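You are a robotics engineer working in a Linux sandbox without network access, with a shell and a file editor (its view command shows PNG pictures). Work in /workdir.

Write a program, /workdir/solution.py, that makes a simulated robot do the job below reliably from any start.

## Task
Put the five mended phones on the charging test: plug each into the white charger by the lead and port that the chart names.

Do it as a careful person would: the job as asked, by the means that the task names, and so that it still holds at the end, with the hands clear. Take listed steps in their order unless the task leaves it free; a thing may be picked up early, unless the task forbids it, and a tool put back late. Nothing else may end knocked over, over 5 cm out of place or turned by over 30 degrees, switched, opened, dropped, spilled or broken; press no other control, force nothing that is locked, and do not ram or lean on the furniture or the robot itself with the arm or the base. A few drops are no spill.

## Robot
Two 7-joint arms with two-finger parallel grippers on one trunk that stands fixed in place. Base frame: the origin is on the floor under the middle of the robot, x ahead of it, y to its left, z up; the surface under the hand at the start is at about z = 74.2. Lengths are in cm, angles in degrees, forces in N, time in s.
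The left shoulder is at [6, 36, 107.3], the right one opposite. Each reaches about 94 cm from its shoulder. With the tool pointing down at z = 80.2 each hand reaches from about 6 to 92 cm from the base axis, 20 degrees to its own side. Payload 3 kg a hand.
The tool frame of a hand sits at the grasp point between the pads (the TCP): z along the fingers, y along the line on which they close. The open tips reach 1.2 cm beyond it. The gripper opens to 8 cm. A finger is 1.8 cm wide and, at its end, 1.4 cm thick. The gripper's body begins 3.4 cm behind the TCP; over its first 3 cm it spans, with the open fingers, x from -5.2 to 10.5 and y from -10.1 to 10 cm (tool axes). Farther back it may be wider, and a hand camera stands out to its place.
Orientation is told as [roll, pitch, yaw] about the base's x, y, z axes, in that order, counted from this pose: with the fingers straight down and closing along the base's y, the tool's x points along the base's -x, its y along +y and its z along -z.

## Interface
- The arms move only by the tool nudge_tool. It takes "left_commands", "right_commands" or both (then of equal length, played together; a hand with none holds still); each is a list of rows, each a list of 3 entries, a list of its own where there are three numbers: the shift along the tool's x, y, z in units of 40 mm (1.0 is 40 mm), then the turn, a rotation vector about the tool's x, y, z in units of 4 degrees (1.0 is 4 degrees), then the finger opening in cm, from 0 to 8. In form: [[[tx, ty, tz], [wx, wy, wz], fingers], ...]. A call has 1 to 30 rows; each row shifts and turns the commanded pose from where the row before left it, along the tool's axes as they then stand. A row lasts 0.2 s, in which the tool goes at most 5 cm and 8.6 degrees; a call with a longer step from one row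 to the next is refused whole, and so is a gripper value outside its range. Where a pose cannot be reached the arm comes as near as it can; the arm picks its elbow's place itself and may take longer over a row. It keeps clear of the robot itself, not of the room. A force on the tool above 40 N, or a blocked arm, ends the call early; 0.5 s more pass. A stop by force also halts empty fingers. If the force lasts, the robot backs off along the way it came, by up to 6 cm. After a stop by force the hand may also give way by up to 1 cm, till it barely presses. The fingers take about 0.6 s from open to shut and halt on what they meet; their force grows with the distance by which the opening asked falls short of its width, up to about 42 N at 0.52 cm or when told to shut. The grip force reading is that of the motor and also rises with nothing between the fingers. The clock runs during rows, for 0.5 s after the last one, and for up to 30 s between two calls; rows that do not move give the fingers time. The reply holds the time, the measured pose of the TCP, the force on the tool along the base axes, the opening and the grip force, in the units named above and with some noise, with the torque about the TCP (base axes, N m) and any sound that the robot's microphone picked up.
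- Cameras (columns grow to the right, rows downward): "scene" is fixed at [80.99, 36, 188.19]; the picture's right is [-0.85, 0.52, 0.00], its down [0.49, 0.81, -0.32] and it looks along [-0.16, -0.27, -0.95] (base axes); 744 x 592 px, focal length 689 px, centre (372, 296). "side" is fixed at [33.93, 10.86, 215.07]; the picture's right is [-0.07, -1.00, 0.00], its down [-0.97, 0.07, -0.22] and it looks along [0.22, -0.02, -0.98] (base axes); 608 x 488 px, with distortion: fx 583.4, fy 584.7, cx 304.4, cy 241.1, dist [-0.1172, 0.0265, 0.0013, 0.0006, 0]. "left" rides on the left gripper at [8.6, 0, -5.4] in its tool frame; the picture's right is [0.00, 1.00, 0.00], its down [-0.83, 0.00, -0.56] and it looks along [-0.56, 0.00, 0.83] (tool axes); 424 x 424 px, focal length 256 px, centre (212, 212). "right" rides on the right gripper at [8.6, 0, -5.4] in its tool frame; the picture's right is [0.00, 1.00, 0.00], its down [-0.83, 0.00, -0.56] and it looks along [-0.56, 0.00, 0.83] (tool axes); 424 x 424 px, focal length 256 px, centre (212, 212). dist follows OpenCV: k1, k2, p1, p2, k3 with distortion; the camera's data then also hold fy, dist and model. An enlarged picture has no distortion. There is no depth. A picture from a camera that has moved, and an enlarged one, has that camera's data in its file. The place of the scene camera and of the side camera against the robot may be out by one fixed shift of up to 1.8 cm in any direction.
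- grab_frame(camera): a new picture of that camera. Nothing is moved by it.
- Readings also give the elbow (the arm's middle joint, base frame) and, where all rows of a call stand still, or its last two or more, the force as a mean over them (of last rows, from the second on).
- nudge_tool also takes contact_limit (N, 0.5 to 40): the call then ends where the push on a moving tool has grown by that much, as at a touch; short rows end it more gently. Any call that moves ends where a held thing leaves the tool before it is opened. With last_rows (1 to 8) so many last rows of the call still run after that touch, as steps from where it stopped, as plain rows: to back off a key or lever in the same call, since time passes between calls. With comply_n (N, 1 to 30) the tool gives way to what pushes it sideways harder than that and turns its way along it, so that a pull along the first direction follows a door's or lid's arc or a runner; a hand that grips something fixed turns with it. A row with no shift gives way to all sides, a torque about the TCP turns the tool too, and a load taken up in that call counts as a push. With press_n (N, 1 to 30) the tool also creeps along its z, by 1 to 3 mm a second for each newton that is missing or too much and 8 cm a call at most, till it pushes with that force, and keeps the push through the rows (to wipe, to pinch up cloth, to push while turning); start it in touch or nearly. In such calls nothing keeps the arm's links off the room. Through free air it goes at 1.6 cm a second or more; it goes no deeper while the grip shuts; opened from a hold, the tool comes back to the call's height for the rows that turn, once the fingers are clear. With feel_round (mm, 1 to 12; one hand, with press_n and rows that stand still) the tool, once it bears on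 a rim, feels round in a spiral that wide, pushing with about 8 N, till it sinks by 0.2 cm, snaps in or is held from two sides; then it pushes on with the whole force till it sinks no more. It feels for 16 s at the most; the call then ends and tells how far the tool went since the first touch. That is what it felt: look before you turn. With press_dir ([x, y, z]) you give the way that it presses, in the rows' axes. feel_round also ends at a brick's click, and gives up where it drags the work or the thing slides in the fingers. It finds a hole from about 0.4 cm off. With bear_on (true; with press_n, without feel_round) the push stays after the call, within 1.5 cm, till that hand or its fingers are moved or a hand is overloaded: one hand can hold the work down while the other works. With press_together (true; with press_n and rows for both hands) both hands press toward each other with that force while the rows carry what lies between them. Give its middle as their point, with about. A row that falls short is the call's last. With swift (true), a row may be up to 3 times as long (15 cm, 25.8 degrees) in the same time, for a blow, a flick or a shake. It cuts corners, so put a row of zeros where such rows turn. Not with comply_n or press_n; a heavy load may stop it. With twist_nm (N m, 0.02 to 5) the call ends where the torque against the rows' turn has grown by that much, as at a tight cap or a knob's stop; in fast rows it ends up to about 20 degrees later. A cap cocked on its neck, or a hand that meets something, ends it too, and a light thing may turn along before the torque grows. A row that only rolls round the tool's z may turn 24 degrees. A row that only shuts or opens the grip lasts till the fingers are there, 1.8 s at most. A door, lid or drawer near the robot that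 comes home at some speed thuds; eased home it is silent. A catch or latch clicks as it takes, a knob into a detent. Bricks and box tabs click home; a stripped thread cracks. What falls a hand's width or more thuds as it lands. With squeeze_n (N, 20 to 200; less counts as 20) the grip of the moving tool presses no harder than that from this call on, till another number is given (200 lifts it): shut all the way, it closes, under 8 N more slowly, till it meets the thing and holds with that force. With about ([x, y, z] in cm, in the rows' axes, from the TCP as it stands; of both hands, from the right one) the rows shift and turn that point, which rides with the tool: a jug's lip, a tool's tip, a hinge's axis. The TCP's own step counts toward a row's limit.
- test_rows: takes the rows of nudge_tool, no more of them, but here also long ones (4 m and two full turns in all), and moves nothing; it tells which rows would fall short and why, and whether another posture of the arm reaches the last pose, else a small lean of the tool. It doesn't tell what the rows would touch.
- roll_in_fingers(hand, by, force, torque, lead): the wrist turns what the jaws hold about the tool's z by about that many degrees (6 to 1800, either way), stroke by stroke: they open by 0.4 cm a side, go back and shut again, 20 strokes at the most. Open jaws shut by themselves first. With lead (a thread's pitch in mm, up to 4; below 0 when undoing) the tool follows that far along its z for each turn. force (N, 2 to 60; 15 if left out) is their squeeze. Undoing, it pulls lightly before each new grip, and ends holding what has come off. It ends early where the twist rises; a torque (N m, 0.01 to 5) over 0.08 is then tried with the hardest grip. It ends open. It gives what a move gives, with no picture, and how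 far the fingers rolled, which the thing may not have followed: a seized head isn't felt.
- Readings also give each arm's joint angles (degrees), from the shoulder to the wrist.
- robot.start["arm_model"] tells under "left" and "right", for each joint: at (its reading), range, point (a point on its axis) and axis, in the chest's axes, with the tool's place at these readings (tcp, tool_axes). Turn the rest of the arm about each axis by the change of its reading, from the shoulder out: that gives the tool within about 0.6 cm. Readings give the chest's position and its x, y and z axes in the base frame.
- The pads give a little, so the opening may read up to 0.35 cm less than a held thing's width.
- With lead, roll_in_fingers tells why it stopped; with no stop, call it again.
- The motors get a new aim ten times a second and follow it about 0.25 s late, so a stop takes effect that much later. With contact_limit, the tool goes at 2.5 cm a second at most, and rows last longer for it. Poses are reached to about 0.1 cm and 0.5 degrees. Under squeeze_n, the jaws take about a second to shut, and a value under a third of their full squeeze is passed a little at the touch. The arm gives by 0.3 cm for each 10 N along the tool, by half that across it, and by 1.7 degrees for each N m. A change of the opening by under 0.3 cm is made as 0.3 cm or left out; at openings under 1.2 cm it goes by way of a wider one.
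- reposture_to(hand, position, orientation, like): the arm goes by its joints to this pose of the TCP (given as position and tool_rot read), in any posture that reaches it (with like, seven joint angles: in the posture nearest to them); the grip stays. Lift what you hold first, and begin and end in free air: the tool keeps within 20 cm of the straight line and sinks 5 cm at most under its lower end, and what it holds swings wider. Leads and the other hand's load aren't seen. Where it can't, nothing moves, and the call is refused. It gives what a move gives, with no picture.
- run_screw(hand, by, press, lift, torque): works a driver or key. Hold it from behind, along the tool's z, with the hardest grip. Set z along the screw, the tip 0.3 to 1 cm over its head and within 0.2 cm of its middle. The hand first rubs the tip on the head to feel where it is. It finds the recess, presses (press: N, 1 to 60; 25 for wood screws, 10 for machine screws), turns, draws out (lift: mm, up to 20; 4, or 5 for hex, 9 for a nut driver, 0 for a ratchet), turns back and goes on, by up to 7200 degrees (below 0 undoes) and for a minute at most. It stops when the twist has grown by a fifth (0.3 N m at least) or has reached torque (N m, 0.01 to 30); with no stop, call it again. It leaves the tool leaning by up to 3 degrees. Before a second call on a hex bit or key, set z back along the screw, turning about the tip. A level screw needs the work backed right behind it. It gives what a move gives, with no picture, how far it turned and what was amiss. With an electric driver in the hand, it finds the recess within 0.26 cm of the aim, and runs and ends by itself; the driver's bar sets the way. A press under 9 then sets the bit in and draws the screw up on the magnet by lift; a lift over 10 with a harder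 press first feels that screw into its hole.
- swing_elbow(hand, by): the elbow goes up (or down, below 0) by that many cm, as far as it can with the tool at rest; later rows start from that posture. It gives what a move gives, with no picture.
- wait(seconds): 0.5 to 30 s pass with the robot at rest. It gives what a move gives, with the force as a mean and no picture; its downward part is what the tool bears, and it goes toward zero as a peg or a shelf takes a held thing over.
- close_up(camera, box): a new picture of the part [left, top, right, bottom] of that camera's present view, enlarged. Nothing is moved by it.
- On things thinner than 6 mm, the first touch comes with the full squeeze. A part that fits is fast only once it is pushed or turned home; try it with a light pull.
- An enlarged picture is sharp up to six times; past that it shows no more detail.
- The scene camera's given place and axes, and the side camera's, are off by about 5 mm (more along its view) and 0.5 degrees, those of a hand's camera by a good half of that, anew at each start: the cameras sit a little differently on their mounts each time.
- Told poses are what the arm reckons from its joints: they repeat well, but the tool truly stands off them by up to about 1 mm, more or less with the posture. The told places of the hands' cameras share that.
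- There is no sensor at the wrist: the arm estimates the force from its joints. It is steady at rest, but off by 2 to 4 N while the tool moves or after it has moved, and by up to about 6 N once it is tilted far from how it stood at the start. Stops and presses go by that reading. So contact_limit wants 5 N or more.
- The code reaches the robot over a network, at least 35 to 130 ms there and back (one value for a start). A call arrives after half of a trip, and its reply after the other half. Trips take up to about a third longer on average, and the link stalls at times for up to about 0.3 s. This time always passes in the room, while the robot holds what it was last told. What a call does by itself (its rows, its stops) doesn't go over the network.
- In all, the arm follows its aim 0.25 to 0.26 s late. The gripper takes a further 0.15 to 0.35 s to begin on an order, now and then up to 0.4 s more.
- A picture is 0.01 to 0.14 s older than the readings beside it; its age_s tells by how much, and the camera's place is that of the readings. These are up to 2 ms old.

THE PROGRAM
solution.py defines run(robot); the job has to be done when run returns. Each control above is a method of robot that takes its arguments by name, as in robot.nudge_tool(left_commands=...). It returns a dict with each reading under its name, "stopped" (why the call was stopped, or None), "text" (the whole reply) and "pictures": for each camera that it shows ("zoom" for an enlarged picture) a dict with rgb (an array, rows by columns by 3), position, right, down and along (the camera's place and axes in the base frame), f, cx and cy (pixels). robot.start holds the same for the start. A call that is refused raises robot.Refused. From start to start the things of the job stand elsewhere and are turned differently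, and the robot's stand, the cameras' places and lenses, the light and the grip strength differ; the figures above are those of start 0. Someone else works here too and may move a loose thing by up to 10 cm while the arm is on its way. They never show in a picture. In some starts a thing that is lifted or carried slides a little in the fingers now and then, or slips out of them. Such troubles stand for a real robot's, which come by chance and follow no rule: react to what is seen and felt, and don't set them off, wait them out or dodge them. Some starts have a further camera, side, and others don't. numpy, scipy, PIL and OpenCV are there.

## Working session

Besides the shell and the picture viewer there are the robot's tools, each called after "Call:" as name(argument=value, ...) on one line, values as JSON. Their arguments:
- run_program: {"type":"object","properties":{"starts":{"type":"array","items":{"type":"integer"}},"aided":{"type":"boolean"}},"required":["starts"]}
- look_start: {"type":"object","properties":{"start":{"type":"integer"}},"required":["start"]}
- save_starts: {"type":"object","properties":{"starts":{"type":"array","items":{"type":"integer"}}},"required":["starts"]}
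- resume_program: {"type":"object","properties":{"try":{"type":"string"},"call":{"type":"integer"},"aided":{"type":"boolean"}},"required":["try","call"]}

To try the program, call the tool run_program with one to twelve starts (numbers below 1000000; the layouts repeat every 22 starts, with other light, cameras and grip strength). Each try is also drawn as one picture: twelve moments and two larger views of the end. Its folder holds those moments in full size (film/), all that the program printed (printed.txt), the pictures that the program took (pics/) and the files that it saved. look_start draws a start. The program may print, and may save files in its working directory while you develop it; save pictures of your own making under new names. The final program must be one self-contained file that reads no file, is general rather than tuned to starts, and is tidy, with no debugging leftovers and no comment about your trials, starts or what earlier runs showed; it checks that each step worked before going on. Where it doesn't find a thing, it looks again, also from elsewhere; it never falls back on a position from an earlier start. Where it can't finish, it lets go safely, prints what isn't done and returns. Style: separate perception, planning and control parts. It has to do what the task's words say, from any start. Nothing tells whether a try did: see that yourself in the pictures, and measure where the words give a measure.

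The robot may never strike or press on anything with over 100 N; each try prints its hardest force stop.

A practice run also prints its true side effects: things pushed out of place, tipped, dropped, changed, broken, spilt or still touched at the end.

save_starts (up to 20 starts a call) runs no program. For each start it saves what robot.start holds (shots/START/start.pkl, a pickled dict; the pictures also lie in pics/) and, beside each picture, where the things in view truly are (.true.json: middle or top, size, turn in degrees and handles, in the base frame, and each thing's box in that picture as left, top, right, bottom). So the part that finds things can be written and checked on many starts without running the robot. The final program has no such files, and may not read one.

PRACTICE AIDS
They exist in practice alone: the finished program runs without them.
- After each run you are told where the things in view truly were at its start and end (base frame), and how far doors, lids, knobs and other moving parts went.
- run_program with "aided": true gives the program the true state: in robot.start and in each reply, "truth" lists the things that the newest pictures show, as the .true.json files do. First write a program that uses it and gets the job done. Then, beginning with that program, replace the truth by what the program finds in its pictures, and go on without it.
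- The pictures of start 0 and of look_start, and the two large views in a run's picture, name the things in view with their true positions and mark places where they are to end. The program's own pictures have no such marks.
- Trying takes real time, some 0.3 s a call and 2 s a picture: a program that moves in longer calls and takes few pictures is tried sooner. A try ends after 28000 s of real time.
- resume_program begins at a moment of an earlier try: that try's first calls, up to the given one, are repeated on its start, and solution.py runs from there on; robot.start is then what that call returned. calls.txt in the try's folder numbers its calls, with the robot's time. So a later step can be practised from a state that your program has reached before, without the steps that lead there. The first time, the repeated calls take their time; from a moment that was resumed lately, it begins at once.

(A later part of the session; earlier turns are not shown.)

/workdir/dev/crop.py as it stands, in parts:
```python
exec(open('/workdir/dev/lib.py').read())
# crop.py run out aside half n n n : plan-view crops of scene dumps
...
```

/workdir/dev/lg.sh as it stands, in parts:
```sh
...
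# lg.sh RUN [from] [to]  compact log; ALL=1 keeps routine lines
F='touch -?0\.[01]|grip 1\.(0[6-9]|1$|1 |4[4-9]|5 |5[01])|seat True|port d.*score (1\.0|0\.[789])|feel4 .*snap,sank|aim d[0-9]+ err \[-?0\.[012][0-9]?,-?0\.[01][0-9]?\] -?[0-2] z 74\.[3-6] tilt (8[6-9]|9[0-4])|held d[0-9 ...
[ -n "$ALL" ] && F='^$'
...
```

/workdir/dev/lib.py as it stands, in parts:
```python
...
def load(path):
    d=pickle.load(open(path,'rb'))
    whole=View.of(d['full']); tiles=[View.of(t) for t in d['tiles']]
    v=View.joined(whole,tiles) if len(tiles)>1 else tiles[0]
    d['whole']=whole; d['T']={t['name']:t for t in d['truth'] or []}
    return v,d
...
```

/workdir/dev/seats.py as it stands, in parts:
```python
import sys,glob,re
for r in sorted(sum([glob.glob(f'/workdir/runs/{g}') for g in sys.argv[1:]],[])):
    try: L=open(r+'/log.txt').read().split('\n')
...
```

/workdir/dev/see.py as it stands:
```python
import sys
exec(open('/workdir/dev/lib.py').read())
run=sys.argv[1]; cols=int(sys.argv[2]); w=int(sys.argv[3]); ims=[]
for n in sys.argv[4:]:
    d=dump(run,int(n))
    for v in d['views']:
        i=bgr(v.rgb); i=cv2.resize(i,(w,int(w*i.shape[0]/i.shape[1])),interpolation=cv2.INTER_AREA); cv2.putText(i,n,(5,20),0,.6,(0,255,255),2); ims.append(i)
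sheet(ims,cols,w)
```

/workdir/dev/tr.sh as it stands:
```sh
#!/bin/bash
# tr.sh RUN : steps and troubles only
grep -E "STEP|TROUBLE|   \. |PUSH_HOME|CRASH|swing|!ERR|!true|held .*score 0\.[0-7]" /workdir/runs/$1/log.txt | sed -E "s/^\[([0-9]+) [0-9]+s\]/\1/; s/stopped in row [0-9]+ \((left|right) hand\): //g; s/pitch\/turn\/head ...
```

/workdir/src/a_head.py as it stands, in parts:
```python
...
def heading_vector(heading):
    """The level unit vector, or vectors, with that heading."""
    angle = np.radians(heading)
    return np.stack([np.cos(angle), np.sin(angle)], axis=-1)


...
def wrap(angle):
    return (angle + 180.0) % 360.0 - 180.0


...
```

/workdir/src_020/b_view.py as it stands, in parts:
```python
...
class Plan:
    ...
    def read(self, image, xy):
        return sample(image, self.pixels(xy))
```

View /workdir/v/a.png

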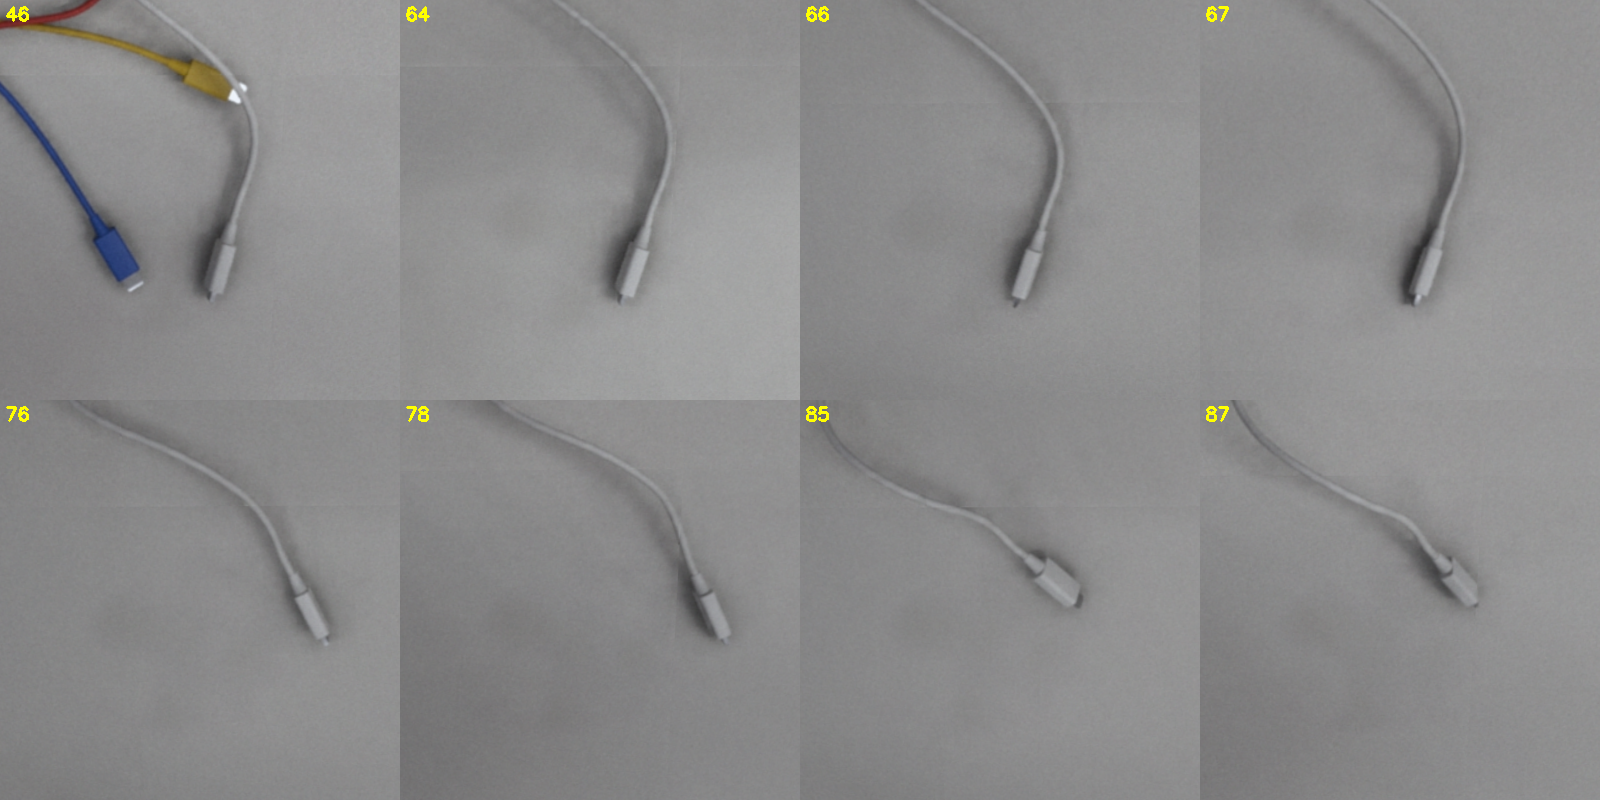

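View /workdir/v/t.png

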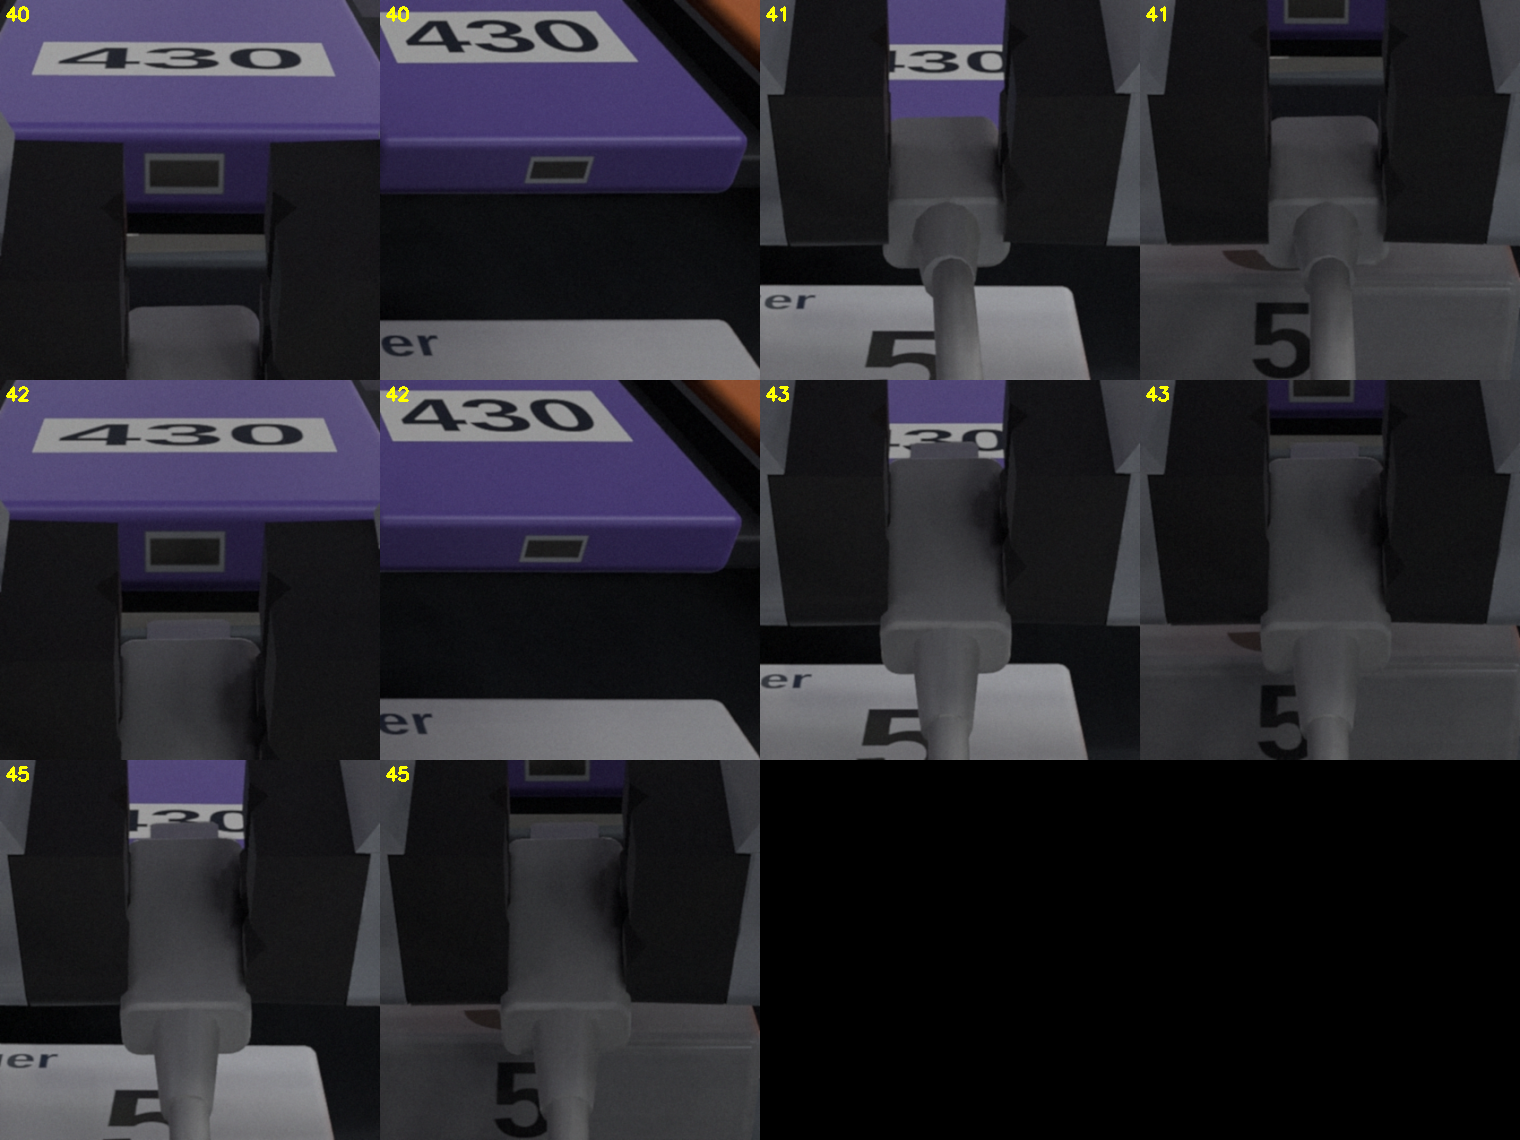

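```bash
cd /workdir && python dev/see.py 024_start57 3 530 38 46 64 67 76 87 2>&1 | tail -3; grep -E "^\[(4[2-9][0-9]|5[0-3][0-9]) " runs/024_start57/log.txt | cut -c1-220
```

```text
[420 885s]   gap d037 red large (0.01, 0.99) true [70.45, -4.6, 76.4] port [70.46, -4.61, 76.5]
[422 886s]   gap d038 white large (0.06, 0.94) true [70.45, -8.2, 76.4] port [70.47, -8.16, 76.27]
[422 886s] STEP white small right cost 1.71 cord 0.0 at [36.41, -8.05] pitch/turn/head -15.0 0.0 -162 goal None way []
[424 891s]   aim d039 err [-0.12, 0.1] 1 z 74.3 tilt 90
[427 898s]   touch -0.16
[429 900s]   grip 1.08 37.0
[437 927s]   port d040 [76.09, -8.53, 80.0] moved [0.4, 0.09, -0.05] score 0.9800000190734863
[438 927s]   held d041 [-0.0, -0.01] up -0.5 roll 2.0 score 0.97 true [0.06, -0.06] up 0
[466 984s]   seat False off [-1.07, -0.16, -0.02] pushes 1.78 1.75 1.73 1.69 1.31 1.34 1.30
[473 996s]   port d042 [76.14, -8.54, 79.97] moved [0.45, 0.08, -0.08] score 0.9900000095367432
[474 996s]   held d043 [0.09, 0.22] up 6.5 roll 0.0 score 0.75 true [-0.32, 0.25] up 23
[503 1066s]   seat False off [-1.03, -0.14, 0.08] pushes 1.30 1.29 1.32 1.32 1.16 1.15 1.31 1.31 1.32 1.32
[510 1078s]   port d044 [76.09, -8.53, 80.0] moved [0.4, 0.09, -0.05] score 0.9800000190734863
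[511 1078s]   held d045 [0.04, 0.24] up 6.0 roll 0.0 score 0.75 true [-0.34, 0.23] up 23
[535 1143s]   seat False off [-1.1, -0.15, 0.03] pushes 1.31 1.30 1.29 1.30 1.28 1.14 1.29 1.28 1.27 1.27
[536 1146s] TROUBLE the plug does not go in
```

View /workdir/v/t.png

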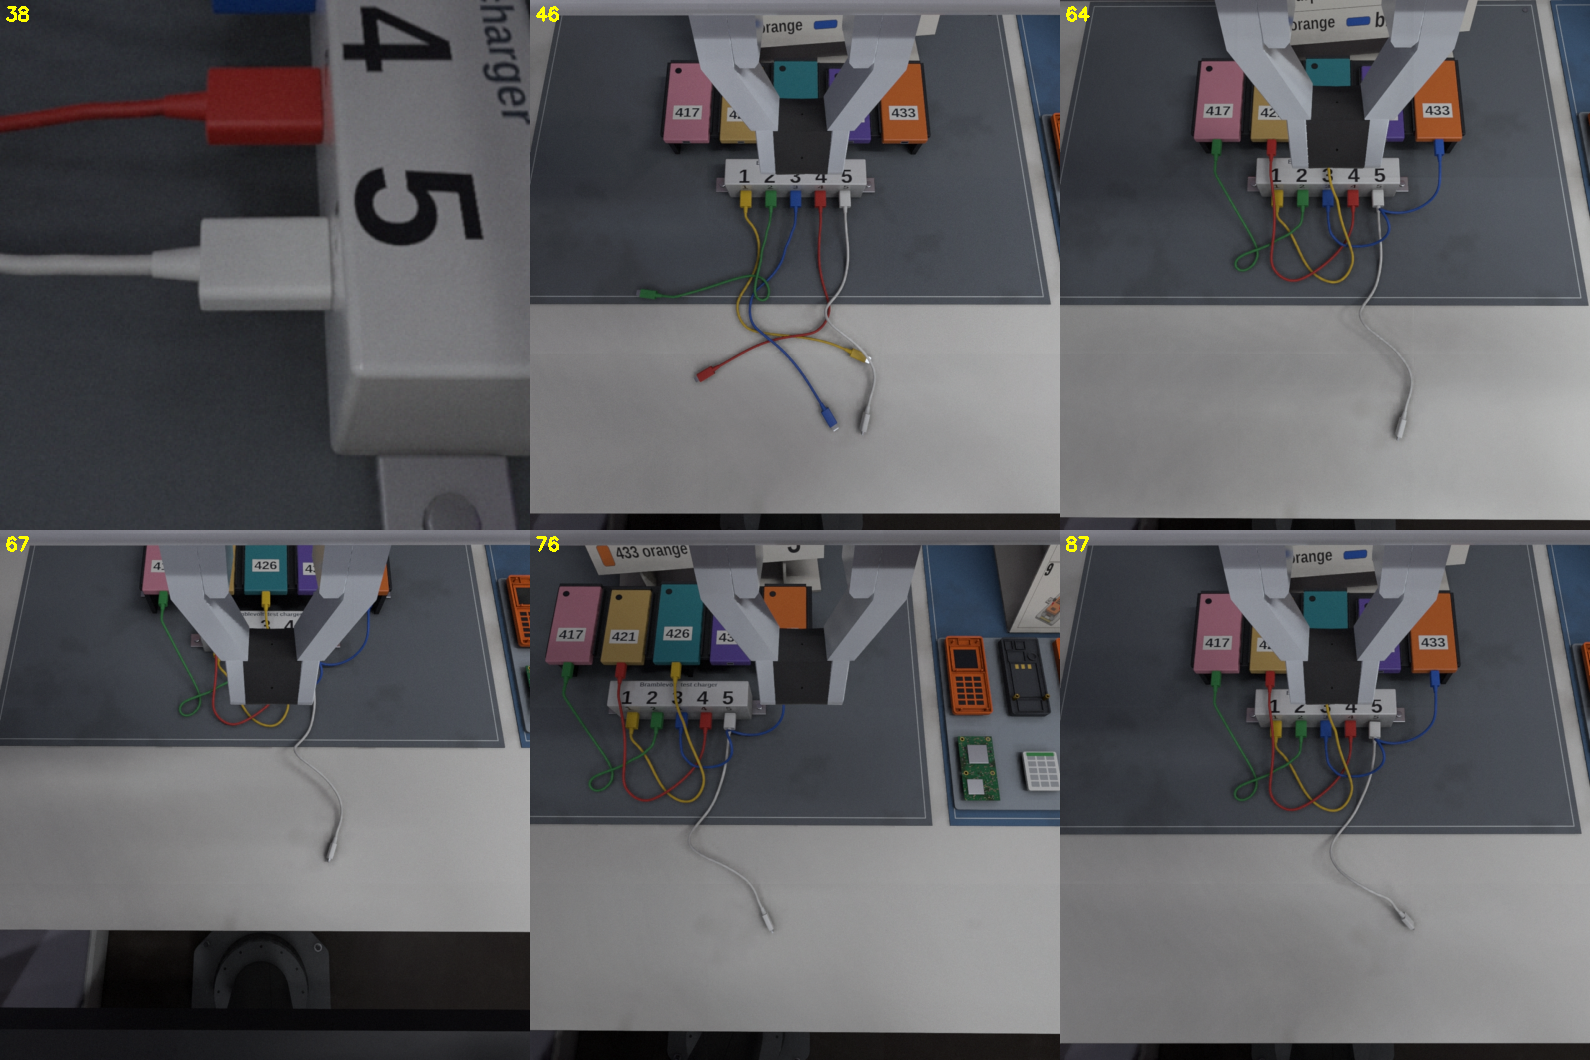

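```bash
cd /workdir && cat > dev/hand.py <<'E'
exec(open('/workdir/dev/lib.py').read())
import re,ast
for run in sorted(sum([glob.glob(f'/workdir/runs/{g}') for g in sys.argv[1:]],[])):
    L=open(run+'/log.txt').read().split('\n'); rn=run.split('/')[-1]
    def D(n):
        return pickle.load(open(glob.glob(f'{run}/d{n}_*.pkl')[0],'rb'))
    def tr(d,c,large):
        for n,t in d['truth'].items():
            if c in n and 'plug' in n and ('large' in n)==large: return t
    first=None; pend=None; out=[]
    for l in L:
        m=re.search(r'SCENE d(\d+)',l)
        if m:
            d=D(m[1])
            if first is None: first=d
            if pend:
                c,way,ok=pend; pend=None
                if not ok: continue
                l0,s0,l1,s1=tr(first,c,True),tr(first,c,False),tr(d,c,True),tr(d,c,False)
                if not(l0 and s0): continue
                h=heading_vector(l0['yaw']+90); r=np.subtract(s0['centre'],l0['centre'])[:2]
                side0=np.sign(h[0]*r[1]-h[1]*r[0]); flip=abs(wrap(l1['yaw']+90))>90
                nat=side0*(-1 if flip else 1)
                (p,land),(q,mid)=way; laneside=np.sign(wrap(mid-land))
                o=d['station']['origin']; su=np.array([o[0]-s1['centre'][0],s1['centre'][1]-o[1]])
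                spot=np.array(p)+3.5*heading_vector(land)*(1,-1)
                sf=abs(wrap(s1['yaw']+90-land-180))>90
                e=wrap(2*(s1['yaw']+90-land))/2
                out.append(f"{c[0]} r{np.linalg.norm(r):.0f} s0{side0:+.0f} f{int(flip)} {'NAT' if nat==laneside else 'anti'} bend{2*abs(wrap(mid-land)):.0f} err{np.linalg.norm(su-spot):.0f} a{e*laneside:.0f} Sflip{int(sf)} z{s1['centre'][2]:.1f} t{s1['tilt']}")
        m=re.search(r'STEP (\w+) large .* goal None way (\[.+\])$',l)
        if m: pend=[m[1],ast.literal_eval(m[2]),False]
        if pend and 'seat True' in l: pend[2]=True
    print(rn); print('   '+'\n   '.join(out))
E
python dev/hand.py '024*' '020*' 2>&1 | grep -v "^0" | sort -k5,5 -s | awk 'NF'
```

```text
   y r4 s0-1 f0 NAT bend40 err3 a-8 Sflip0 z74.3 t90
   r r4 s0+1 f0 NAT bend50 err3 a-6 Sflip0 z74.3 t90
   g r4 s0+1 f0 NAT bend100 err1 a-6 Sflip0 z74.5 t90
   b r4 s0-1 f0 NAT bend70 err2 a-2 Sflip0 z74.3 t90
   w r4 s0-1 f0 NAT bend70 err3 a-3 Sflip0 z74.3 t90
   y r4 s0-1 f0 NAT bend20 err4 a-23 Sflip0 z74.3 t90
   b r4 s0-1 f0 NAT bend30 err8 a-42 Sflip0 z74.5 t90
   r r4 s0+1 f0 NAT bend50 err3 a-30 Sflip0 z74.4 t88
   w r4 s0-1 f0 NAT bend70 err3 a-10 Sflip0 z74.3 t90
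   y r4 s0-1 f0 NAT bend80 err2 a-9 Sflip0 z74.3 t90
   w r4 s0-1 f0 NAT bend80 err1 a-11 Sflip0 z74.3 t90
   g r5 s0+1 f0 NAT bend80 err2 a-5 Sflip0 z74.4 t89
   r r4 s0+1 f0 NAT bend60 err5 a-9 Sflip0 z74.6 t88
   b r4 s0-1 f0 NAT bend60 err5 a-18 Sflip0 z74.3 t90
   y r4 s0-1 f0 NAT bend80 err1 a-7 Sflip0 z74.3 t90
   r r4 s0+1 f0 NAT bend70 err4 a-54 Sflip0 z74.8 t86
   w r4 s0-1 f0 NAT bend60 err4 a-10 Sflip0 z74.3 t90
   b r4 s0-1 f0 NAT bend30 err3 a-13 Sflip0 z74.3 t90
   b r4 s0-1 f0 NAT bend50 err2 a-3 Sflip0 z74.3 t90
   w r4 s0-1 f0 NAT bend80 err3 a-8 Sflip0 z74.3 t90
   y r4 s0-1 f0 NAT bend20 err3 a-18 Sflip0 z74.3 t90
   g r4 s0+1 f0 NAT bend60 err4 a-21 Sflip0 z74.3 t90
   y r4 s0-1 f0 NAT bend80 err2 a-7 Sflip0 z74.3 t90
   r r4 s0+1 f0 NAT bend80 err3 a-53 Sflip0 z74.7 t86
   w r4 s0-1 f0 NAT bend60 err5 a-16 Sflip0 z74.3 t90
   b r4 s0-1 f0 NAT bend30 err4 a-14 Sflip0 z74.3 t90
   g r4 s0+1 f0 NAT bend60 err3 a-10 Sflip0 z74.3 t90
   r r4 s0+1 f0 NAT bend40 err3 a-7 Sflip0 z74.3 t90
   w r4 s0-1 f0 NAT bend80 err2 a-8 Sflip0 z74.3 t90
   g r4 s0+1 f0 NAT bend80 err9 a-22 Sflip0 z74.5 t90
   y r4 s0-1 f0 NAT bend60 err3 a-5 Sflip0 z74.3 t90
   b r4 s0-1 f0 NAT bend60 err3 a-12 Sflip0 z74.3 t90
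   y r4 s0-1 f0 NAT bend80 err1 a7 Sflip0 z74.3 t90
   b r4 s0-1 f0 NAT bend60 err2 a-4 Sflip0 z74.3 t90
   w r4 s0-1 f0 NAT bend90 err3 a-5 Sflip0 z74.3 t90
   r r4 s0+1 f0 NAT bend40 err3 a-10 Sflip0 z74.4 t88
   g r4 s0+1 f0 NAT bend100 err5 a-15 Sflip0 z74.6 t89
   y r4 s0-1 f0 NAT bend70 err6 a5 Sflip0 z74.3 t90
   r r4 s0+1 f0 NAT bend40 err3 a-5 Sflip0 z74.3 t90
   w r4 s0-1 f0 NAT bend60 err2 a-4 Sflip0 z74.3 t90
   b r4 s0-1 f0 NAT bend80 err2 a-6 Sflip0 z74.5 t90
   g r4 s0+1 f0 NAT bend100 err4 a-21 Sflip0 z74.5 t90
   y r4 s0-1 f0 NAT bend80 err4 a-0 Sflip0 z74.3 t90
   r r4 s0+1 f0 NAT bend70 err3 a-5 Sflip0 z74.6 t88
   b r5 s0-1 f0 NAT bend40 err4 a-8 Sflip0 z74.3 t90
   w r4 s0-1 f0 NAT bend50 err3 a-11 Sflip0 z74.3 t90
   g r4 s0+1 f0 NAT bend80 err5 a-15 Sflip0 z74.5 t90
   y r4 s0-1 f0 NAT bend80 err4 a-14 Sflip0 z74.3 t90
   r r4 s0+1 f0 NAT bend60 err1 a-9 Sflip0 z74.3 t90
   w r4 s0-1 f0 NAT bend80 err3 a-11 Sflip0 z74.3 t90
   b r4 s0-1 f0 NAT bend80 err2 a-1 Sflip0 z74.5 t90
   y r4 s0-1 f0 NAT bend70 err5 a-4 Sflip0 z74.3 t90
   r r4 s0+1 f0 NAT bend60 err2 a0 Sflip0 z74.3 t90
   w r4 s0-1 f0 NAT bend60 err3 a-2 Sflip0 z74.3 t90
   b r4 s0-1 f0 NAT bend60 err6 a-9 Sflip0 z74.3 t90
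   g r4 s0+1 f1 anti bend70 err2 a9 Sflip0 z74.7 t65
   r r4 s0+1 f1 anti bend70 err5 a-18 Sflip0 z74.3 t90
   g r4 s0+1 f1 anti bend70 err9 a0 Sflip0 z74.5 t90
   g r4 s0+1 f1 anti bend100 err9 a42 Sflip1 z74.6 t90
```

```bash
cd /workdir && grep -E "SCENE" runs/024_start39/log.txt | sed -n 13,20p | cut -c1-150; python dev/t6.py 024_start39:39 024_start39:49 024_start39:61 2>&1 | tail -20
```

```text
[417 868s] SCENE d033 gL(16,0,53|0.99) gS(15,-13,2|0.97) rS(21,17,78|0.99) yS(28,-8,-101|0.86) wS(35,-10,-140|0.90) bS(25,-21,-101|0.97) cpu3.5
[447 946s] SCENE d035 gL(14,-20,31|0.96) gS(35,-8,111|0.98) rS(21,17,78|0.99) yS(28,-8,-101|0.97) wS(24,6,83|0.69) !ERR 20.0 44 bS(25,-21,-101|0.98) c
[487 1048s] SCENE d039 gS(36,5,144|0.98) rS(21,17,78|0.99) yS(28,-8,-103|0.97) wS(32,-13,-124|0.86) bS(24,-21,-101|0.97) cpu3.4
[534 1122s] SCENE d049 rS(21,17,78|0.99) yS(28,-8,-103|0.96) wS(32,-13,-124|0.88) bS(24,-21,-102|0.97) cpu3.2
[574 1190s] SCENE d054 rS(21,17,78|0.99) yS(28,-8,-103|0.97) wS(32,-13,-124|0.86) cpu3.1
[612 1256s] SCENE d059 rS(21,17,78|0.99) yS(28,-8,-101|0.97) cpu2.2
[653 1326s] SCENE d064 rS(14,10,62|0.89) cpu2.2
[704 1386s] SCENE d079 gL(11,5,-48|0.98) rS(12,10,36|0.99) cpu2.8
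024_start39:39 3.5s 0.3s -> green l c35.0 cord0.0 p-15 t0 IN
     green burden 0.0 rank 0.0 ready green l c0.0 cord0.0 p-15 t0 IN | green l c9.3 cord0.0 p0 t180 goal [29. 21.] -100
     red burden 1.1 rank 5.6 ready red l c0.0 cord0.0 p-15 t0 IN | red l c9.6 cord0.0 p-15 t0 goal [20. 21.] 80
     yellow burden 3.0 rank 15.0  yellow l c30.0 cord0.0 p-15 t0 IN | yellow l c41.6 cord0.0 p-15 t0 goal [31. 11.] -80
     white burden 2.0 rank 10.2 ready white l c0.0 cord0.0 p-15 t0 IN | white l c10.3 cord0.0 p-15 t0 goal [ 16. -24.] -80
     blue burden 1.7 rank 8.5 ready blue l c0.0 cord0.0 p-15 t0 IN | blue l c8.1 cord0.0 p-15 t0 goal [ 20. -21.] -80
024_start39:49 4.2s 0.4s -> blue l c35.0 cord0.0 p-15 t0 IN
     red burden 0.9 rank 4.4 ready red l c3.0 cord0.0 p-15 t0 IN | red l c19.6 cord0.0 p0 t0 goal [20. 21.] 80
     yellow burden 2.9 rank 14.5  yellow l c30.0 cord0.0 p-15 t0 IN | yellow l c38.6 cord0.0 p-15 t0 goal [32.  3.] -80
     white burden 0.6 rank 2.9 ready white l c0.0 cord0.0 p-15 t0 IN | white l c10.3 cord0.0 p-15 t0 goal [ 16. -24.] -80
     blue burden 0.0 rank 0.0 ready blue l c0.0 cord0.0 p-15 t0 IN | blue l c8.1 cord0.0 p-15 t0 goal [ 20. -21.] -80
024_start39:61 0.7s 0.0s -> None
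     red burden 0.0 rank 0.0  None | None
     yellow burden 0.0 rank 0.0  None | None
```

```bash
cd /workdir && python dev/t6.py 024_start39:39 024_start39:59 024_start39:64 2>&1 | tail -4 >/dev/null
```

```text
(no output)
```

View /workdir/v/t.png

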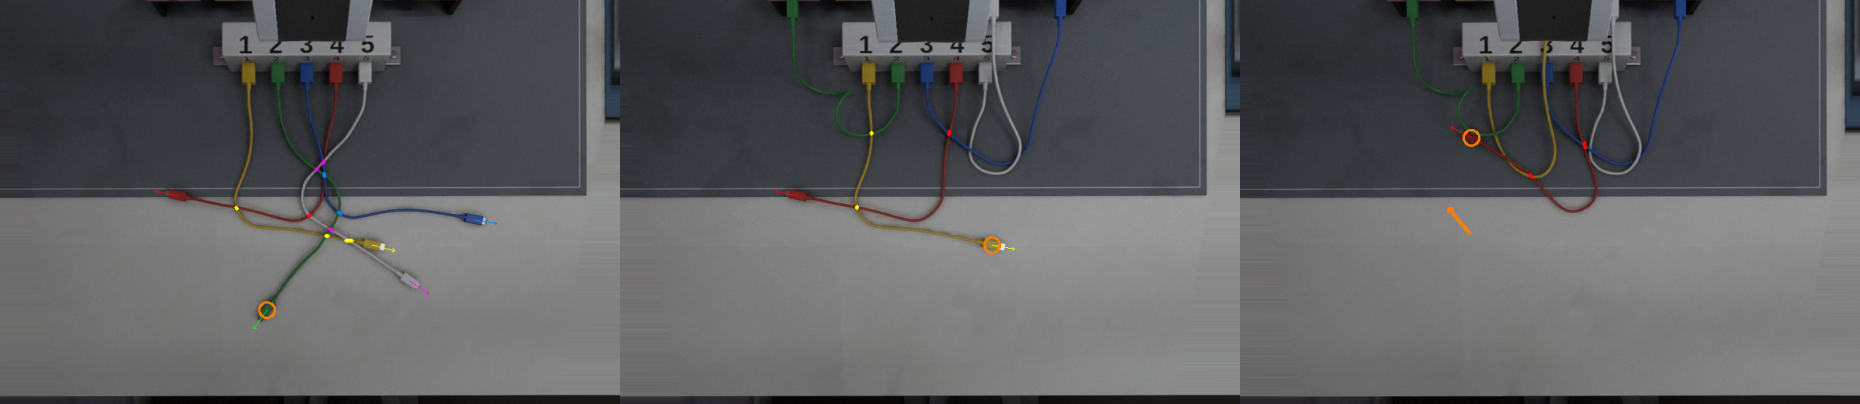

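```bash
cd /workdir && for s in 48 25 46 50 52; do echo == $s; dev/tr.sh 024_start$s | cut -c1-150; done; grep -h -i "hardest" runs/024*/printed.txt | head
```

```text
== 48
43 STEP yLl cost 0.6 at [16.3,9.3] pth -15 0 77  way [([31,1],59),([24,13],19)]
82 STEP bLr cost 20.4 at [16.9,-5.9] pth 0 0 108 goal ([15.5,-24],0) way [([36,-28],65),([30,-15],15)]
114 STEP bLr cost 19.2 at [15.4,-23.8] pth -15 0 -11  way [([31,-12],60),([25,0],30)]
152 STEP wLr cost 19.1 at [24.6,-11.9] pth -15 0 64  way [([25,-21],90),([25,-7],45)]
157    . r {cl: 7} [41.1,-3.7,75.4] [-0.1,-15.1,63.1] F [0.6,0.8,-2] 2.4 [the force on the tool passed its limit at 40 N (the readings are from after 
216 STEP rLl cost 19.9 at [22.1,19.6] pth -15 0 -97  way [([30,14],-61),([24,2],-41)]
259 STEP gLl cost 18.7 at [13.0,18.1] pth -15 0 -107  way [([19,20],-114),([24,7],-64)]
307 STEP gSl cost 0 at [15.9,18.8] pth -15 0 49  
346 STEP wSl cost 0 at [22.3,-21.4] pth -15 0 -84  
353    . l {} [43.6,-12.3,76.0] [-0.2,-14.9,-83.5] F [1.2,0.2,0.3] 0 [the force on the tool passed its limit at 40 N (the readings are from after the 
353 TROUBLE the fingers do not hold the lead properly: 0 cm
368 STEP wSl cost 12.7 cord 2 at [22.6,-17.4] pth -15 0 -84 goal ([23.8,-12.2],-80) 
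375 TROUBLE the fingers do not hold the lead properly: 0 cm
390 STEP wSl cost 15 at [22.6,-21.5] pth -15 0 -87  
428 STEP rSr cost 3.4 at [27.8,15.0] pth -15 0 112  
486 STEP bSr cost 2.1 at [31.3,-15.3] pth -15 0 -114  
526 STEP ySr cost 2.5 at [32.2,-2.0] pth -15 0 -128  
== 25
42 STEP yLl cost 13.0 at [13.3,15.2] pth -15 180 71 goal ([15.2,24],0) way [([35,31],30),([23,38],-20)]
74 STEP bLr cost 20.6 at [12.6,-7.3] pth 0 0 102 goal ([14,3],0) way [([35,-15],71),([31,-2],46)]
80    . r {cl: 7} [53.4,-8.5,75.4] [0,0,102.2] F [0.1,0.7,0.7] 2.3 [the force on the tool passed its limit at 40 N (the readings are from after the st
105 STEP bLr cost 1.1 at [13.9,2.6] pth -15 0 10  way [([33,-10],50),([25,0],25)]
143 STEP wLr cost 18.9 at [24.2,-10.7] pth -15 0 52  way [([27,-20],80),([25,-7],40)]
181 STEP yLl cost 24.9 at [15.1,23.8] pth -15 0 -31  way [([34,-7],41),([24,2],31)]
223 SCENE d017 gL(6,22,-117) gS(2,21,-111) rL(25,5,-58|0.8) rS(-) !true [23.9  5.4] z74.3 t90 yS(33,-8,-121) wS(25,-22,-92|0.8) bS(34,-14,-127)
223 STEP gLl cost 32.9 cord 2 at [4.1,26.1] pth -15 0 -111 goal ([20,15],0) way [([16,30],-173),([29,28],-118)]
253 SCENE d019 gL(15,16,13) gS(15,29,30) rL(25,5,-58|0.8) rS(-) !true [23.9  5.4] z74.3 t90 yS(33,-8,-120) wS(25,-22,-93|0.8) bS(34,-14,-127)
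253 STEP gLl cost 18.9 at [15.4,16.3] pth -15 0 13  way [([19,24],-108),([23,11],-68)]
263    . l {cl: 8.0} [48.6,19.1,113.9] [0.2,-14.9,-53.6] F [0.7,-0.7,2.8] 1.5 [the left forearm leant on something,up to 84 N,the arm was blocked (for
263 TROUBLE the arm was blocked (forearm on something outside); 
281 SCENE d021 gL(15,16,15) gS(16,27,22) rL(25,5,-58|0.8) rS(-) !true [23.9  5.4] z74.3 t90 yS(33,-8,-121) wS(25,-22,-92|0.8) bS(34,-14,-127)
281 STEP gLl cost 33.9 at [15.4,16.4] pth -15 0 15  way [([19,24],-108),([23,11],-68)]
291    . l {cl: 8.0} [48.7,18.8,114.1] [-0.2,-14.9,-45.6] F [0.1,-0.2,1.6] 1.5 [the left forearm leant on something,up to 12 N,the arm was blocked (fo
291 TROUBLE the arm was blocked (forearm on something outside); 
292    . l {cl: 8.0} [49.4,17.4,99.2] [-0.2,-15.2,-20.7] F [1.2,-1,0.7] 1.5 [the left forearm leant on something,up to 8 N]
309 SCENE d023 gL(16,17,21) gS(17,27,28) rL(25,5,-57|0.8) rS(-) !true [23.8  5.4] z74.3 t90 yS(33,-8,-121) wS(25,-22,-92|0.7) bS(34,-14,-127)
309 STEP gLl cost 37.8 cord 3 at [20.6,15.0] pth 0 0 5 goal ([20.7,-15],0) way [([38,-7],-89),([37,-20],-34)]
340 SCENE d025 gL(16,-13,61) gS(36,-5,111) rL(25,5,-56|0.8) rS(-) !true [23.8  5.5] z74.3 t90 yS(33,-8,-122) wS(25,-22,-93|0.6) bS(34,-14,-129)
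340 STEP gLr cost 25.0 at [16,-12.9] pth -15 0 61  way [([34,4],-32),([23,-3],-2)]
360 TROUBLE the plug sits badly in the fingers
378 SCENE d029 gL(29,-5,-132|0.5) !ERR 10.7 8 gS(30,-5,-125|0.5) !ERR 7.9 79 rL(25,5,-55|0.8) rS(-) !true [23.7  5.5] z74.3 t90 yS(33,-8,-123) wS(25,-
378 STEP rLr cost 45.6 cord 5 at [29.0,10.8] pth 0 0 -55 goal ([22.7,15],0) 
379    . r {} [38.3,8.0,85.4] [0,0,-55] F [-0.8,-1.7,2] 1.3 [heard: thud]
386 TROUBLE the fingers do not hold the lead properly: 0 cm
401 SCENE d031 gL(29,6,-69|0.6) gS(24,2,4) rL(25,5,-62|0.8) rS(-) !true [23.7  5.6] z74.3 t90 yS(33,-8,-123) wS(25,-22,-93|0.8) bS(33,-14,-131)
401 STEP gLl cost 39.5 at [29.2,5.8] pth -15 180 -69 goal ([15.2,-15],0) way [([35,7],-62),([29,-5],-52)]
403    . l {} [33.3,28.4,123.3] [0.1,0.5,-69.7] F [0.9,-0.6,1.1] 2.3 [the left forearm leant on something,up to 20 N,the arm was blocked (forearm on s
403 TROUBLE the arm was blocked (forearm on something outside); 
404   swing left [24,10,15,98,11,90,37] 0.0 [the left forearm leant on something,up to 17 N,hardest press of base,trunk or arm so far: 82 N]
415 SCENE d032 gL(29,6,-68|0.6) gS(25,3,4) rL(25,5,-62|0.8) rS(-) !true [23.7  5.6] z74.3 t90 yS(33,-7,-123) wS(25,-22,-93|0.8) bS(33,-14,-131)
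415 STEP rLl cost 50.3 cord 10 at [31.9,15.2] pth -15 0 -48 goal ([28,15],0) 
441 STEP gLr cost 40.8 cord 2 at [30.5,10.1] pth -15 180 -63 goal ([19.4,-15],0) way [([36,6],-88),([35,-8],-58)]
472 STEP gLr cost 36.2 at [15.4,-14.9] pth -15 0 13  way [([34,4],-32),([23,-3],-2)]
511 STEP rLl cost 40.7 cord 3 at [21.7,13.6] pth 0 0 -76 goal ([20.7,-15],0) way [([38,-7],-89),([37,-20],-34)]
543 SCENE d042 gS(35,10,128) rL(16,-15,-29) rS(38,-9,111) yS(29,-6,-103) wS(3,10,76|0.5) !ERR 39.3 12 bS(33,-14,-130)
543 STEP rLl cost 16.3 at [16.3,-14.7] pth -15 0 -29  way [([21,17],-98),([23,4],-63)]
594 STEP rSl cost 35 at [24.4,16.4] pth -15 0 64  
631 STEP ySl cost 27.6 cord 9 at [25.9,4.9] pth 0 0 -98 goal ([15.9,14.6],80) 
642    . l {cl: 8.0} [50.3,13.4,75.7] [0.1,0,80.1] F [0.2,-0.6,2.4] 0.1 [contact; ]
657 STEP ySl cost 0 at [11.1,22.7] pth -15 0 69  
694 STEP wSl cost 0 at [25.2,-21.7] pth -15 0 -92  
733 STEP gSl cost 8.6 at [34.1,8.9] pth -15 0 128  
774 STEP bSl cost 8.4 at [32.6,-13.8] pth -15 0 -131  
== 46
43 STEP rLl cost 19.1 at [29.7,4.0] pth -15 0 -81  way [([35,5],-40),([25,-4],-20)]
82 STEP wLr cost 20.7 at [27.3,-10.4] pth -15 0 93  way [([31,-13],59),([24,-2],19)]
126 STEP gLl cost 22.6 at [18.0,15.3] pth -15 0 -78  way [([16,25],-115),([22,12],-75)]
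166 STEP yLl cost 26.7 at [16.4,1.3] pth 0 180 90 goal ([15.5,28.5],0) way [([31,15],100),([33,29],50)]
196 STEP yLl cost 19.3 at [15.6,28.7] pth -15 0 -11  way [([32,-4],60),([25,7],30)]
237 STEP bLr cost 37.9 cord 2 at [17.2,-17.7] pth 0 180 96 goal ([16.2,-19.9],-80) way [([33,-3],0),([19,-3],-40)]
270 STEP bLl cost 7.7 at [15.6,-24.3] pth -15 0 -91  way [([34,-3],39),([24,5],9)]
321 STEP wSl cost 35 at [31.0,-18.2] pth -15 0 -123  
362 STEP bSl cost 35 at [34.6,-6.7] pth -15 0 -129  
397 STEP ySl cost 35 at [28.7,-11.1] pth -15 0 -110  
432 STEP rSr cost 34.8 cord 5 at [25.4,0.4] pth 0 0 90 goal ([21.2,14.1],80) 
460 STEP rSl cost 3.0 at [19.9,21.3] pth -15 0 81  
495 STEP gSl cost 9.0 at [14.6,19.0] pth -15 0 52  
== 50
43 STEP yLl cost 15.3 at [22.0,0.4] pth -15 180 84 goal ([19.7,30],0) way [([37,16],90),([37,30],45)]
73 STEP yLl cost 18.7 at [20.0,30.0] pth -15 0 -7  way [([31,-3],63),([25,9],28)]
114 STEP rLl cost 20.5 at [17.7,15.5] pth -15 0 -116  way [([35,5],-40),([25,-3],-20)]
154 STEP wLr cost 25.4 at [22.9,-13.8] pth -15 0 75  way [([34,-7],32),([23,-0],2)]
194 STEP bLr cost 27.4 cord 2 at [11.5,-13.3] pth 0 0 108 goal ([19.7,-15],0) way [([33,-28],110),([37,-15],55)]
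226 STEP bLr cost 17.8 at [15.7,-15.5] pth -15 0 -22  way [([16,-21],115),([22,-8],75)]
266 STEP gLl cost 31.6 cord 2 at [6.0,25.5] pth -15 0 -101 goal ([20,15],0) way [([33,28],-110),([38,15],-55)]
296 STEP gLl cost 16.8 at [15.6,15.9] pth -15 0 28  way [([19,20],-114),([24,7],-64)]
346 STEP gSl cost 0 at [15.1,20.4] pth -15 0 44  
384 STEP bSr cost 0.4 at [13.2,-21.9] pth -15 0 -59  
423 STEP wSr cost 1.6 at [36.4,-10.8] pth -15 0 -146  
465 STEP rSl cost 2.9 at [35.2,9.4] pth -15 0 135  
507 STEP ySl cost 4.7 at [26.7,-8.5] pth -15 0 -124  
== 52
50 STEP yLl cost 13.1 at [17.4,-2.1] pth 0 180 106 goal ([14,9],0) way [([34,-4],80),([32,9],40)]
80 STEP yLl cost 8.1 at [14.6,8.9] pth -15 0 19  way [([29,-3],73),([25,9],33)]
118 STEP rLl cost 19.9 at [24.8,15.0] pth -15 0 -83  way [([19,18],-105),([22,5],-70)]
157 STEP bLl cost 21.1 at [12.7,-18.5] pth -15 0 53  way [([31,-17],61),([24,-5],41)]
195 STEP wLl cost 19.1 at [22.2,-15.8] pth -15 0 121  way [([35,-14],43),([25,-5],18)]
237 STEP gLl cost 33.3 cord 3 at [4.6,23.6] pth -15 0 -104 goal ([21,-15],0) way [([33,5],-108),([37,-8],-68)]
268 STEP gLl cost 17.4 at [15.8,-13.8] pth -15 0 12  way [([24,21],-94),([25,8],-54)]
317 STEP gSl cost 8.2 at [19.4,21.9] pth -15 0 71  
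354 STEP wSl cost 0 at [34.3,-16.1] pth -15 0 -129  
391 STEP bSl cost 0 at [29.0,-19.1] pth -15 0 -113  
430 STEP rSl cost 4.6 at [18.0,18.5] pth -15 0 69  
468 STEP ySl cost 2.8 at [27.7,-1.4] pth -15 0 -96  
```

```bash
cd /workdir && grep -E "^\[(15[2-9]|34[6-9]|35[0-4]|36[89]|37[0-6]|39[0-9]) " runs/024_start48/log.txt | cut -c1-330; sed -n '154,159p;349,354p' runs/024_start48/calls.txt; grep -E "^\[(7[4-9]|8[0-3]) " runs/024_start25/log.txt | cut -c1-300; ls runs/024_start48 | grep aim | tr '\n' ' '
```

```text
[152 298s] SCENE d011 gL(13,18,-111|0.97) gS(9,16,-107|0.98) rL(22,20,-97|0.98) rS(18,19,-98|0.99) yS(32,-2,-126|0.98) wL(25,-12,64|0.90) wS(21,-14,66|1.00) bS(31,-16,-115|0.98) cpu4.5
[152 298s] STEP white large right cost 19.17 cord 0.0 at [24.62, -11.9] pitch/turn/head -15.0 0.0 64 goal None way [([25.0, -21.0], 90), ([25.0, -7.0], 45)]
[154 306s]   aim d012 err [-0.16, -0.1] 0 z 74.4 tilt 90
[157 309s]    . r {'contact_limit': 7} [41.12, -3.79, 75.42] [-0.1, -15.1, 63.1] F [0.6, 0.8, -2.0] 2.41 ['stopped in row 13 (right hand): the force on the tool passed its limit at 40 N (the readings are from after the stop); ']
[157 312s]   touch -0.17
[159 315s]   grip 1.48 42.0
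[346 690s] SCENE d035 rS(28,15,112|0.99) yS(32,-2,-128|0.98) wS(22,-21,-84|0.90) bS(31,-15,-113|0.98) cpu3.0
[346 690s] STEP white small left cost 0.0 cord 0.0 at [22.33, -21.42] pitch/turn/head -15.0 0.0 -84 goal None way []
[348 697s]   aim d036 err [0.0, -0.14] 1 z 74.3 tilt 90
[351 704s]   touch -0.0
[353 705s]    . l {} [43.6, -12.32, 76.07] [-0.2, -14.9, -83.5] F [1.2, 0.2, 0.3] 0.0 ['stopped in row 1 (left hand): the force on the tool passed its limit at 40 N (the readings are from after the stop); ']
[353 706s]   grip 0.0 31.9
[353 706s] TROUBLE the fingers do not hold the lead properly: 0.0 cm
[368 715s] SCENE d037 rS(28,15,112|0.99) yS(32,-2,-128|0.98) wS(22,-22,-85|0.90) bS(31,-15,-114|0.98) cpu3.1
[368 715s] STEP white small left cost 12.72 cord 2.0 at [22.66, -17.48] pitch/turn/head -15.0 0.0 -84 goal ([23.8, -12.2], -80) way []
[370 722s]   aim d038
[373 728s]   touch 0.09
[375 731s]   grip 0.0 32.7
[375 731s] TROUBLE the fingers do not hold the lead properly: 0.0 cm
[390 740s] SCENE d039 rS(28,15,112|0.99) yS(32,-2,-128|0.98) wS(23,-22,-87|0.85) bS(31,-15,-114|0.98) cpu3.1
[390 740s] STEP white small left cost 15.0 cord 0.0 at [22.6, -21.52] pitch/turn/head -15.0 0.0 -87 goal None way []
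[392 748s]   aim d040 err [-0.1, -0.23] 1 z 74.3 tilt 90
[395 754s]   touch -0.03
[397 757s]   grip 1.07 42.4
154 306.1 s close_up
155 307.7 s nudge_tool
156 309.3 s nudge_tool
157 312.3 s nudge_tool
158 313.2 s nudge_tool
159 315.0 s nudge_tool
349 699.0 s nudge_tool
350 700.6 s nudge_tool
351 703.6 s nudge_tool
352 704.6 s nudge_tool
353 705.7 s nudge_tool
354 707.3 s nudge_tool
[74 115s] SCENE d003 gL(6,22,-116|0.96) gS(2,21,-112|0.96) rL(29,4,-69|0.99) rS(25,6,-69|0.98) yL(15,24,-32|0.97) yS(39,27,-140|0.91) wL(24,-11,52|0.87) wS(21,-13,54|0.99) bL(13,-7,102|0.96) bS(8,-6,101|0.92) cpu4.9
[74 115s] STEP blue large right cost 20.66 cord 0.0 at [12.6, -7.39] pitch/turn/head 0.0 0.0 102 goal ([14.0, 3.0], 0) way [([35.0, -15.0], 71), ([31.0, -2.0], 46)]
[77 128s]   aim d004 err [-0.04, -0.1] 0 z 74.6 tilt 90
[80 131s]    . r {'contact_limit': 7} [53.42, -8.59, 75.41] [0.0, 0.0, 102.2] F [0.1, 0.7, 0.7] 2.39 ['stopped in row 10 (right hand): the force on the tool passed its limit at 40 N (the readings are from after the stop); ']
[80 133s]   touch 0.01
[82 136s]   grip 1.48 38.8
d002_aim.pkl d006_aim.pkl d008_aim.pkl d012_aim.pkl d018_aim.pkl d022_aim.pkl d031_aim.pkl d036_aim.pkl d038_aim.pkl d040_aim.pkl d044_aim.pkl d049_aim.pkl d053_aim.pkl 
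```

```bash
cd /workdir && cat > dev/touches.py <<'E'
import sys,glob,re,numpy as np
R={}
for r in sorted(sum([glob.glob(f'/workdir/runs/{g}') for g in sys.argv[1:]],[])):
    for l in open(r+'/log.txt'):
        m=re.search(r'STEP (\w+) (\w+) (\w+) .* cord (\S+) at \[(\S+), (\S+)\] pitch/turn/head (\S+)',l)
        if m: cur=m
        m=re.search(r'touch (\S+)',l)
        if m:
            u=float(cur[5]); R.setdefault((r[-7:],cur[3][0],'mat' if u<21 else 'tab' if u>25.5 else 'edge'),[]).append(m[1]+('' if cur[7]=='-15.0' else 'v'))
for k in sorted(R):
    if k[2]!='edge': print(*k,' '.join(R[k]))
E
python dev/touches.py '024*'
```

```text
start25 l mat 0.02 0.02 0.03 0.03 0.01 0.03v 0.02 0.03
start25 l tab -0.18 -0.17v -0.15 -0.19
start25 r mat 0.01v 0.02 0.02 -0.0
start25 r tab 0.15v -0.21
start39 l mat 0.02 0.01 0.01 0.02 0.02 0.02 0.04 0.72 -0.01 -0.0 0.01v 0.02
start39 l tab -0.19 -0.19 -0.14
start39 r mat 0.42 0.13
start46 l mat -0.0 0.0v 0.02 0.03 -0.0 0.01
start46 l tab -0.18 -0.17 -0.17 -0.19
start46 r mat -0.01v
start46 r tab 0.01
start48 l mat 0.05 0.01 0.01
start48 r mat 0.04v 0.03
start48 r tab -0.17 -0.19 -0.17
start50 l mat -0.02 0.02 0.02 0.01 0.02
start50 l tab -0.18 -0.18
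start50 r mat 0.05v 0.03 0.04
start50 r tab -0.15
start52 l mat 0.05v 0.03 0.03 0.03 0.05 0.06 0.04
start52 l tab -0.17 -0.16 -0.16
start54 l mat 0.0v -0.0 -0.03 -0.01 -0.0 -0.0 0.01 0.01 -0.01 0.01v 0.02
start54 l tab 0.08 -0.18
start54 r mat 0.03 0.04 0.04v 0.02
start57 l mat 0.06 0.3 0.08 0.05 0.04
start57 l tab -0.13v -0.14 -0.13v -0.16v 0.17v
start57 r mat 0.03v 0.03 0.04 0.04
start57 r tab -0.16 -0.16 -0.2
```

```bash
cd /workdir && grep -E "^\[(3[4-8][0-9]) " runs/024_start25/log.txt | cut -c1-200; python dev/see.py 024_start25 4 400 25 26 28 29 31
```

```text
[340 764s] SCENE d025 gL(16,-13,61|0.99) gS(36,-5,111|0.99) rL(25,5,-56|0.83) rS(-) !true [23.8  5.5] z74.3 t90 yS(33,-8,-122|0.98) wS(25,-22,-93|0.63) bS(34,-14,-129|0.96) cpu3.1
[340 764s] STEP green large right cost 25.09 cord 0.0 at [16.0, -12.94] pitch/turn/head -15.0 0.0 61 goal None way [([34.0, 4.0], -32), ([23.0, -3.0], -2)]
[343 775s]   aim d026 err [0.05, -0.1] 0 z 74.9 tilt 72
[346 782s]   touch 0.02
[348 784s]   grip 1.52 38.5
[359 838s]   port d027 [60.41, 2.64, 76.4] moved [-0.15, 0.06, 0.08] score 1.0
[360 838s]   held d028 [0.21, 0.26] up -17.5 roll 0.0 score 0.93 true [0.12, 0.17] up -17
[360 838s] TROUBLE the plug sits badly in the fingers
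[378 868s] SCENE d029 gL(29,-5,-132|0.59) !ERR 10.7 8 gS(30,-5,-125|0.59) !ERR 7.9 79 rL(25,5,-55|0.83) rS(-) !true [23.7  5.5] z74.3 t90 yS(33,-8,-123|0.98) wS(25,-22,-93|0.85) bS(33,-14,-131|0.98) c
[378 868s] STEP red large right cost 45.68 cord 5.0 at [29.02, 10.86] pitch/turn/head 0.0 0.0 -55 goal ([22.7, 15.0], 0) way []
[379 868s]    . r {} [38.33, 8.07, 85.4] [0.0, 0.0, -55.0] F [-0.8, -1.7, 2.0] 1.37 ['heard: thud']
[380 875s]   aim d030
[384 882s]   touch 0.15
[386 885s]   grip 0.0 30.4
[386 885s] TROUBLE the fingers do not hold the lead properly: 0.0 cm
```

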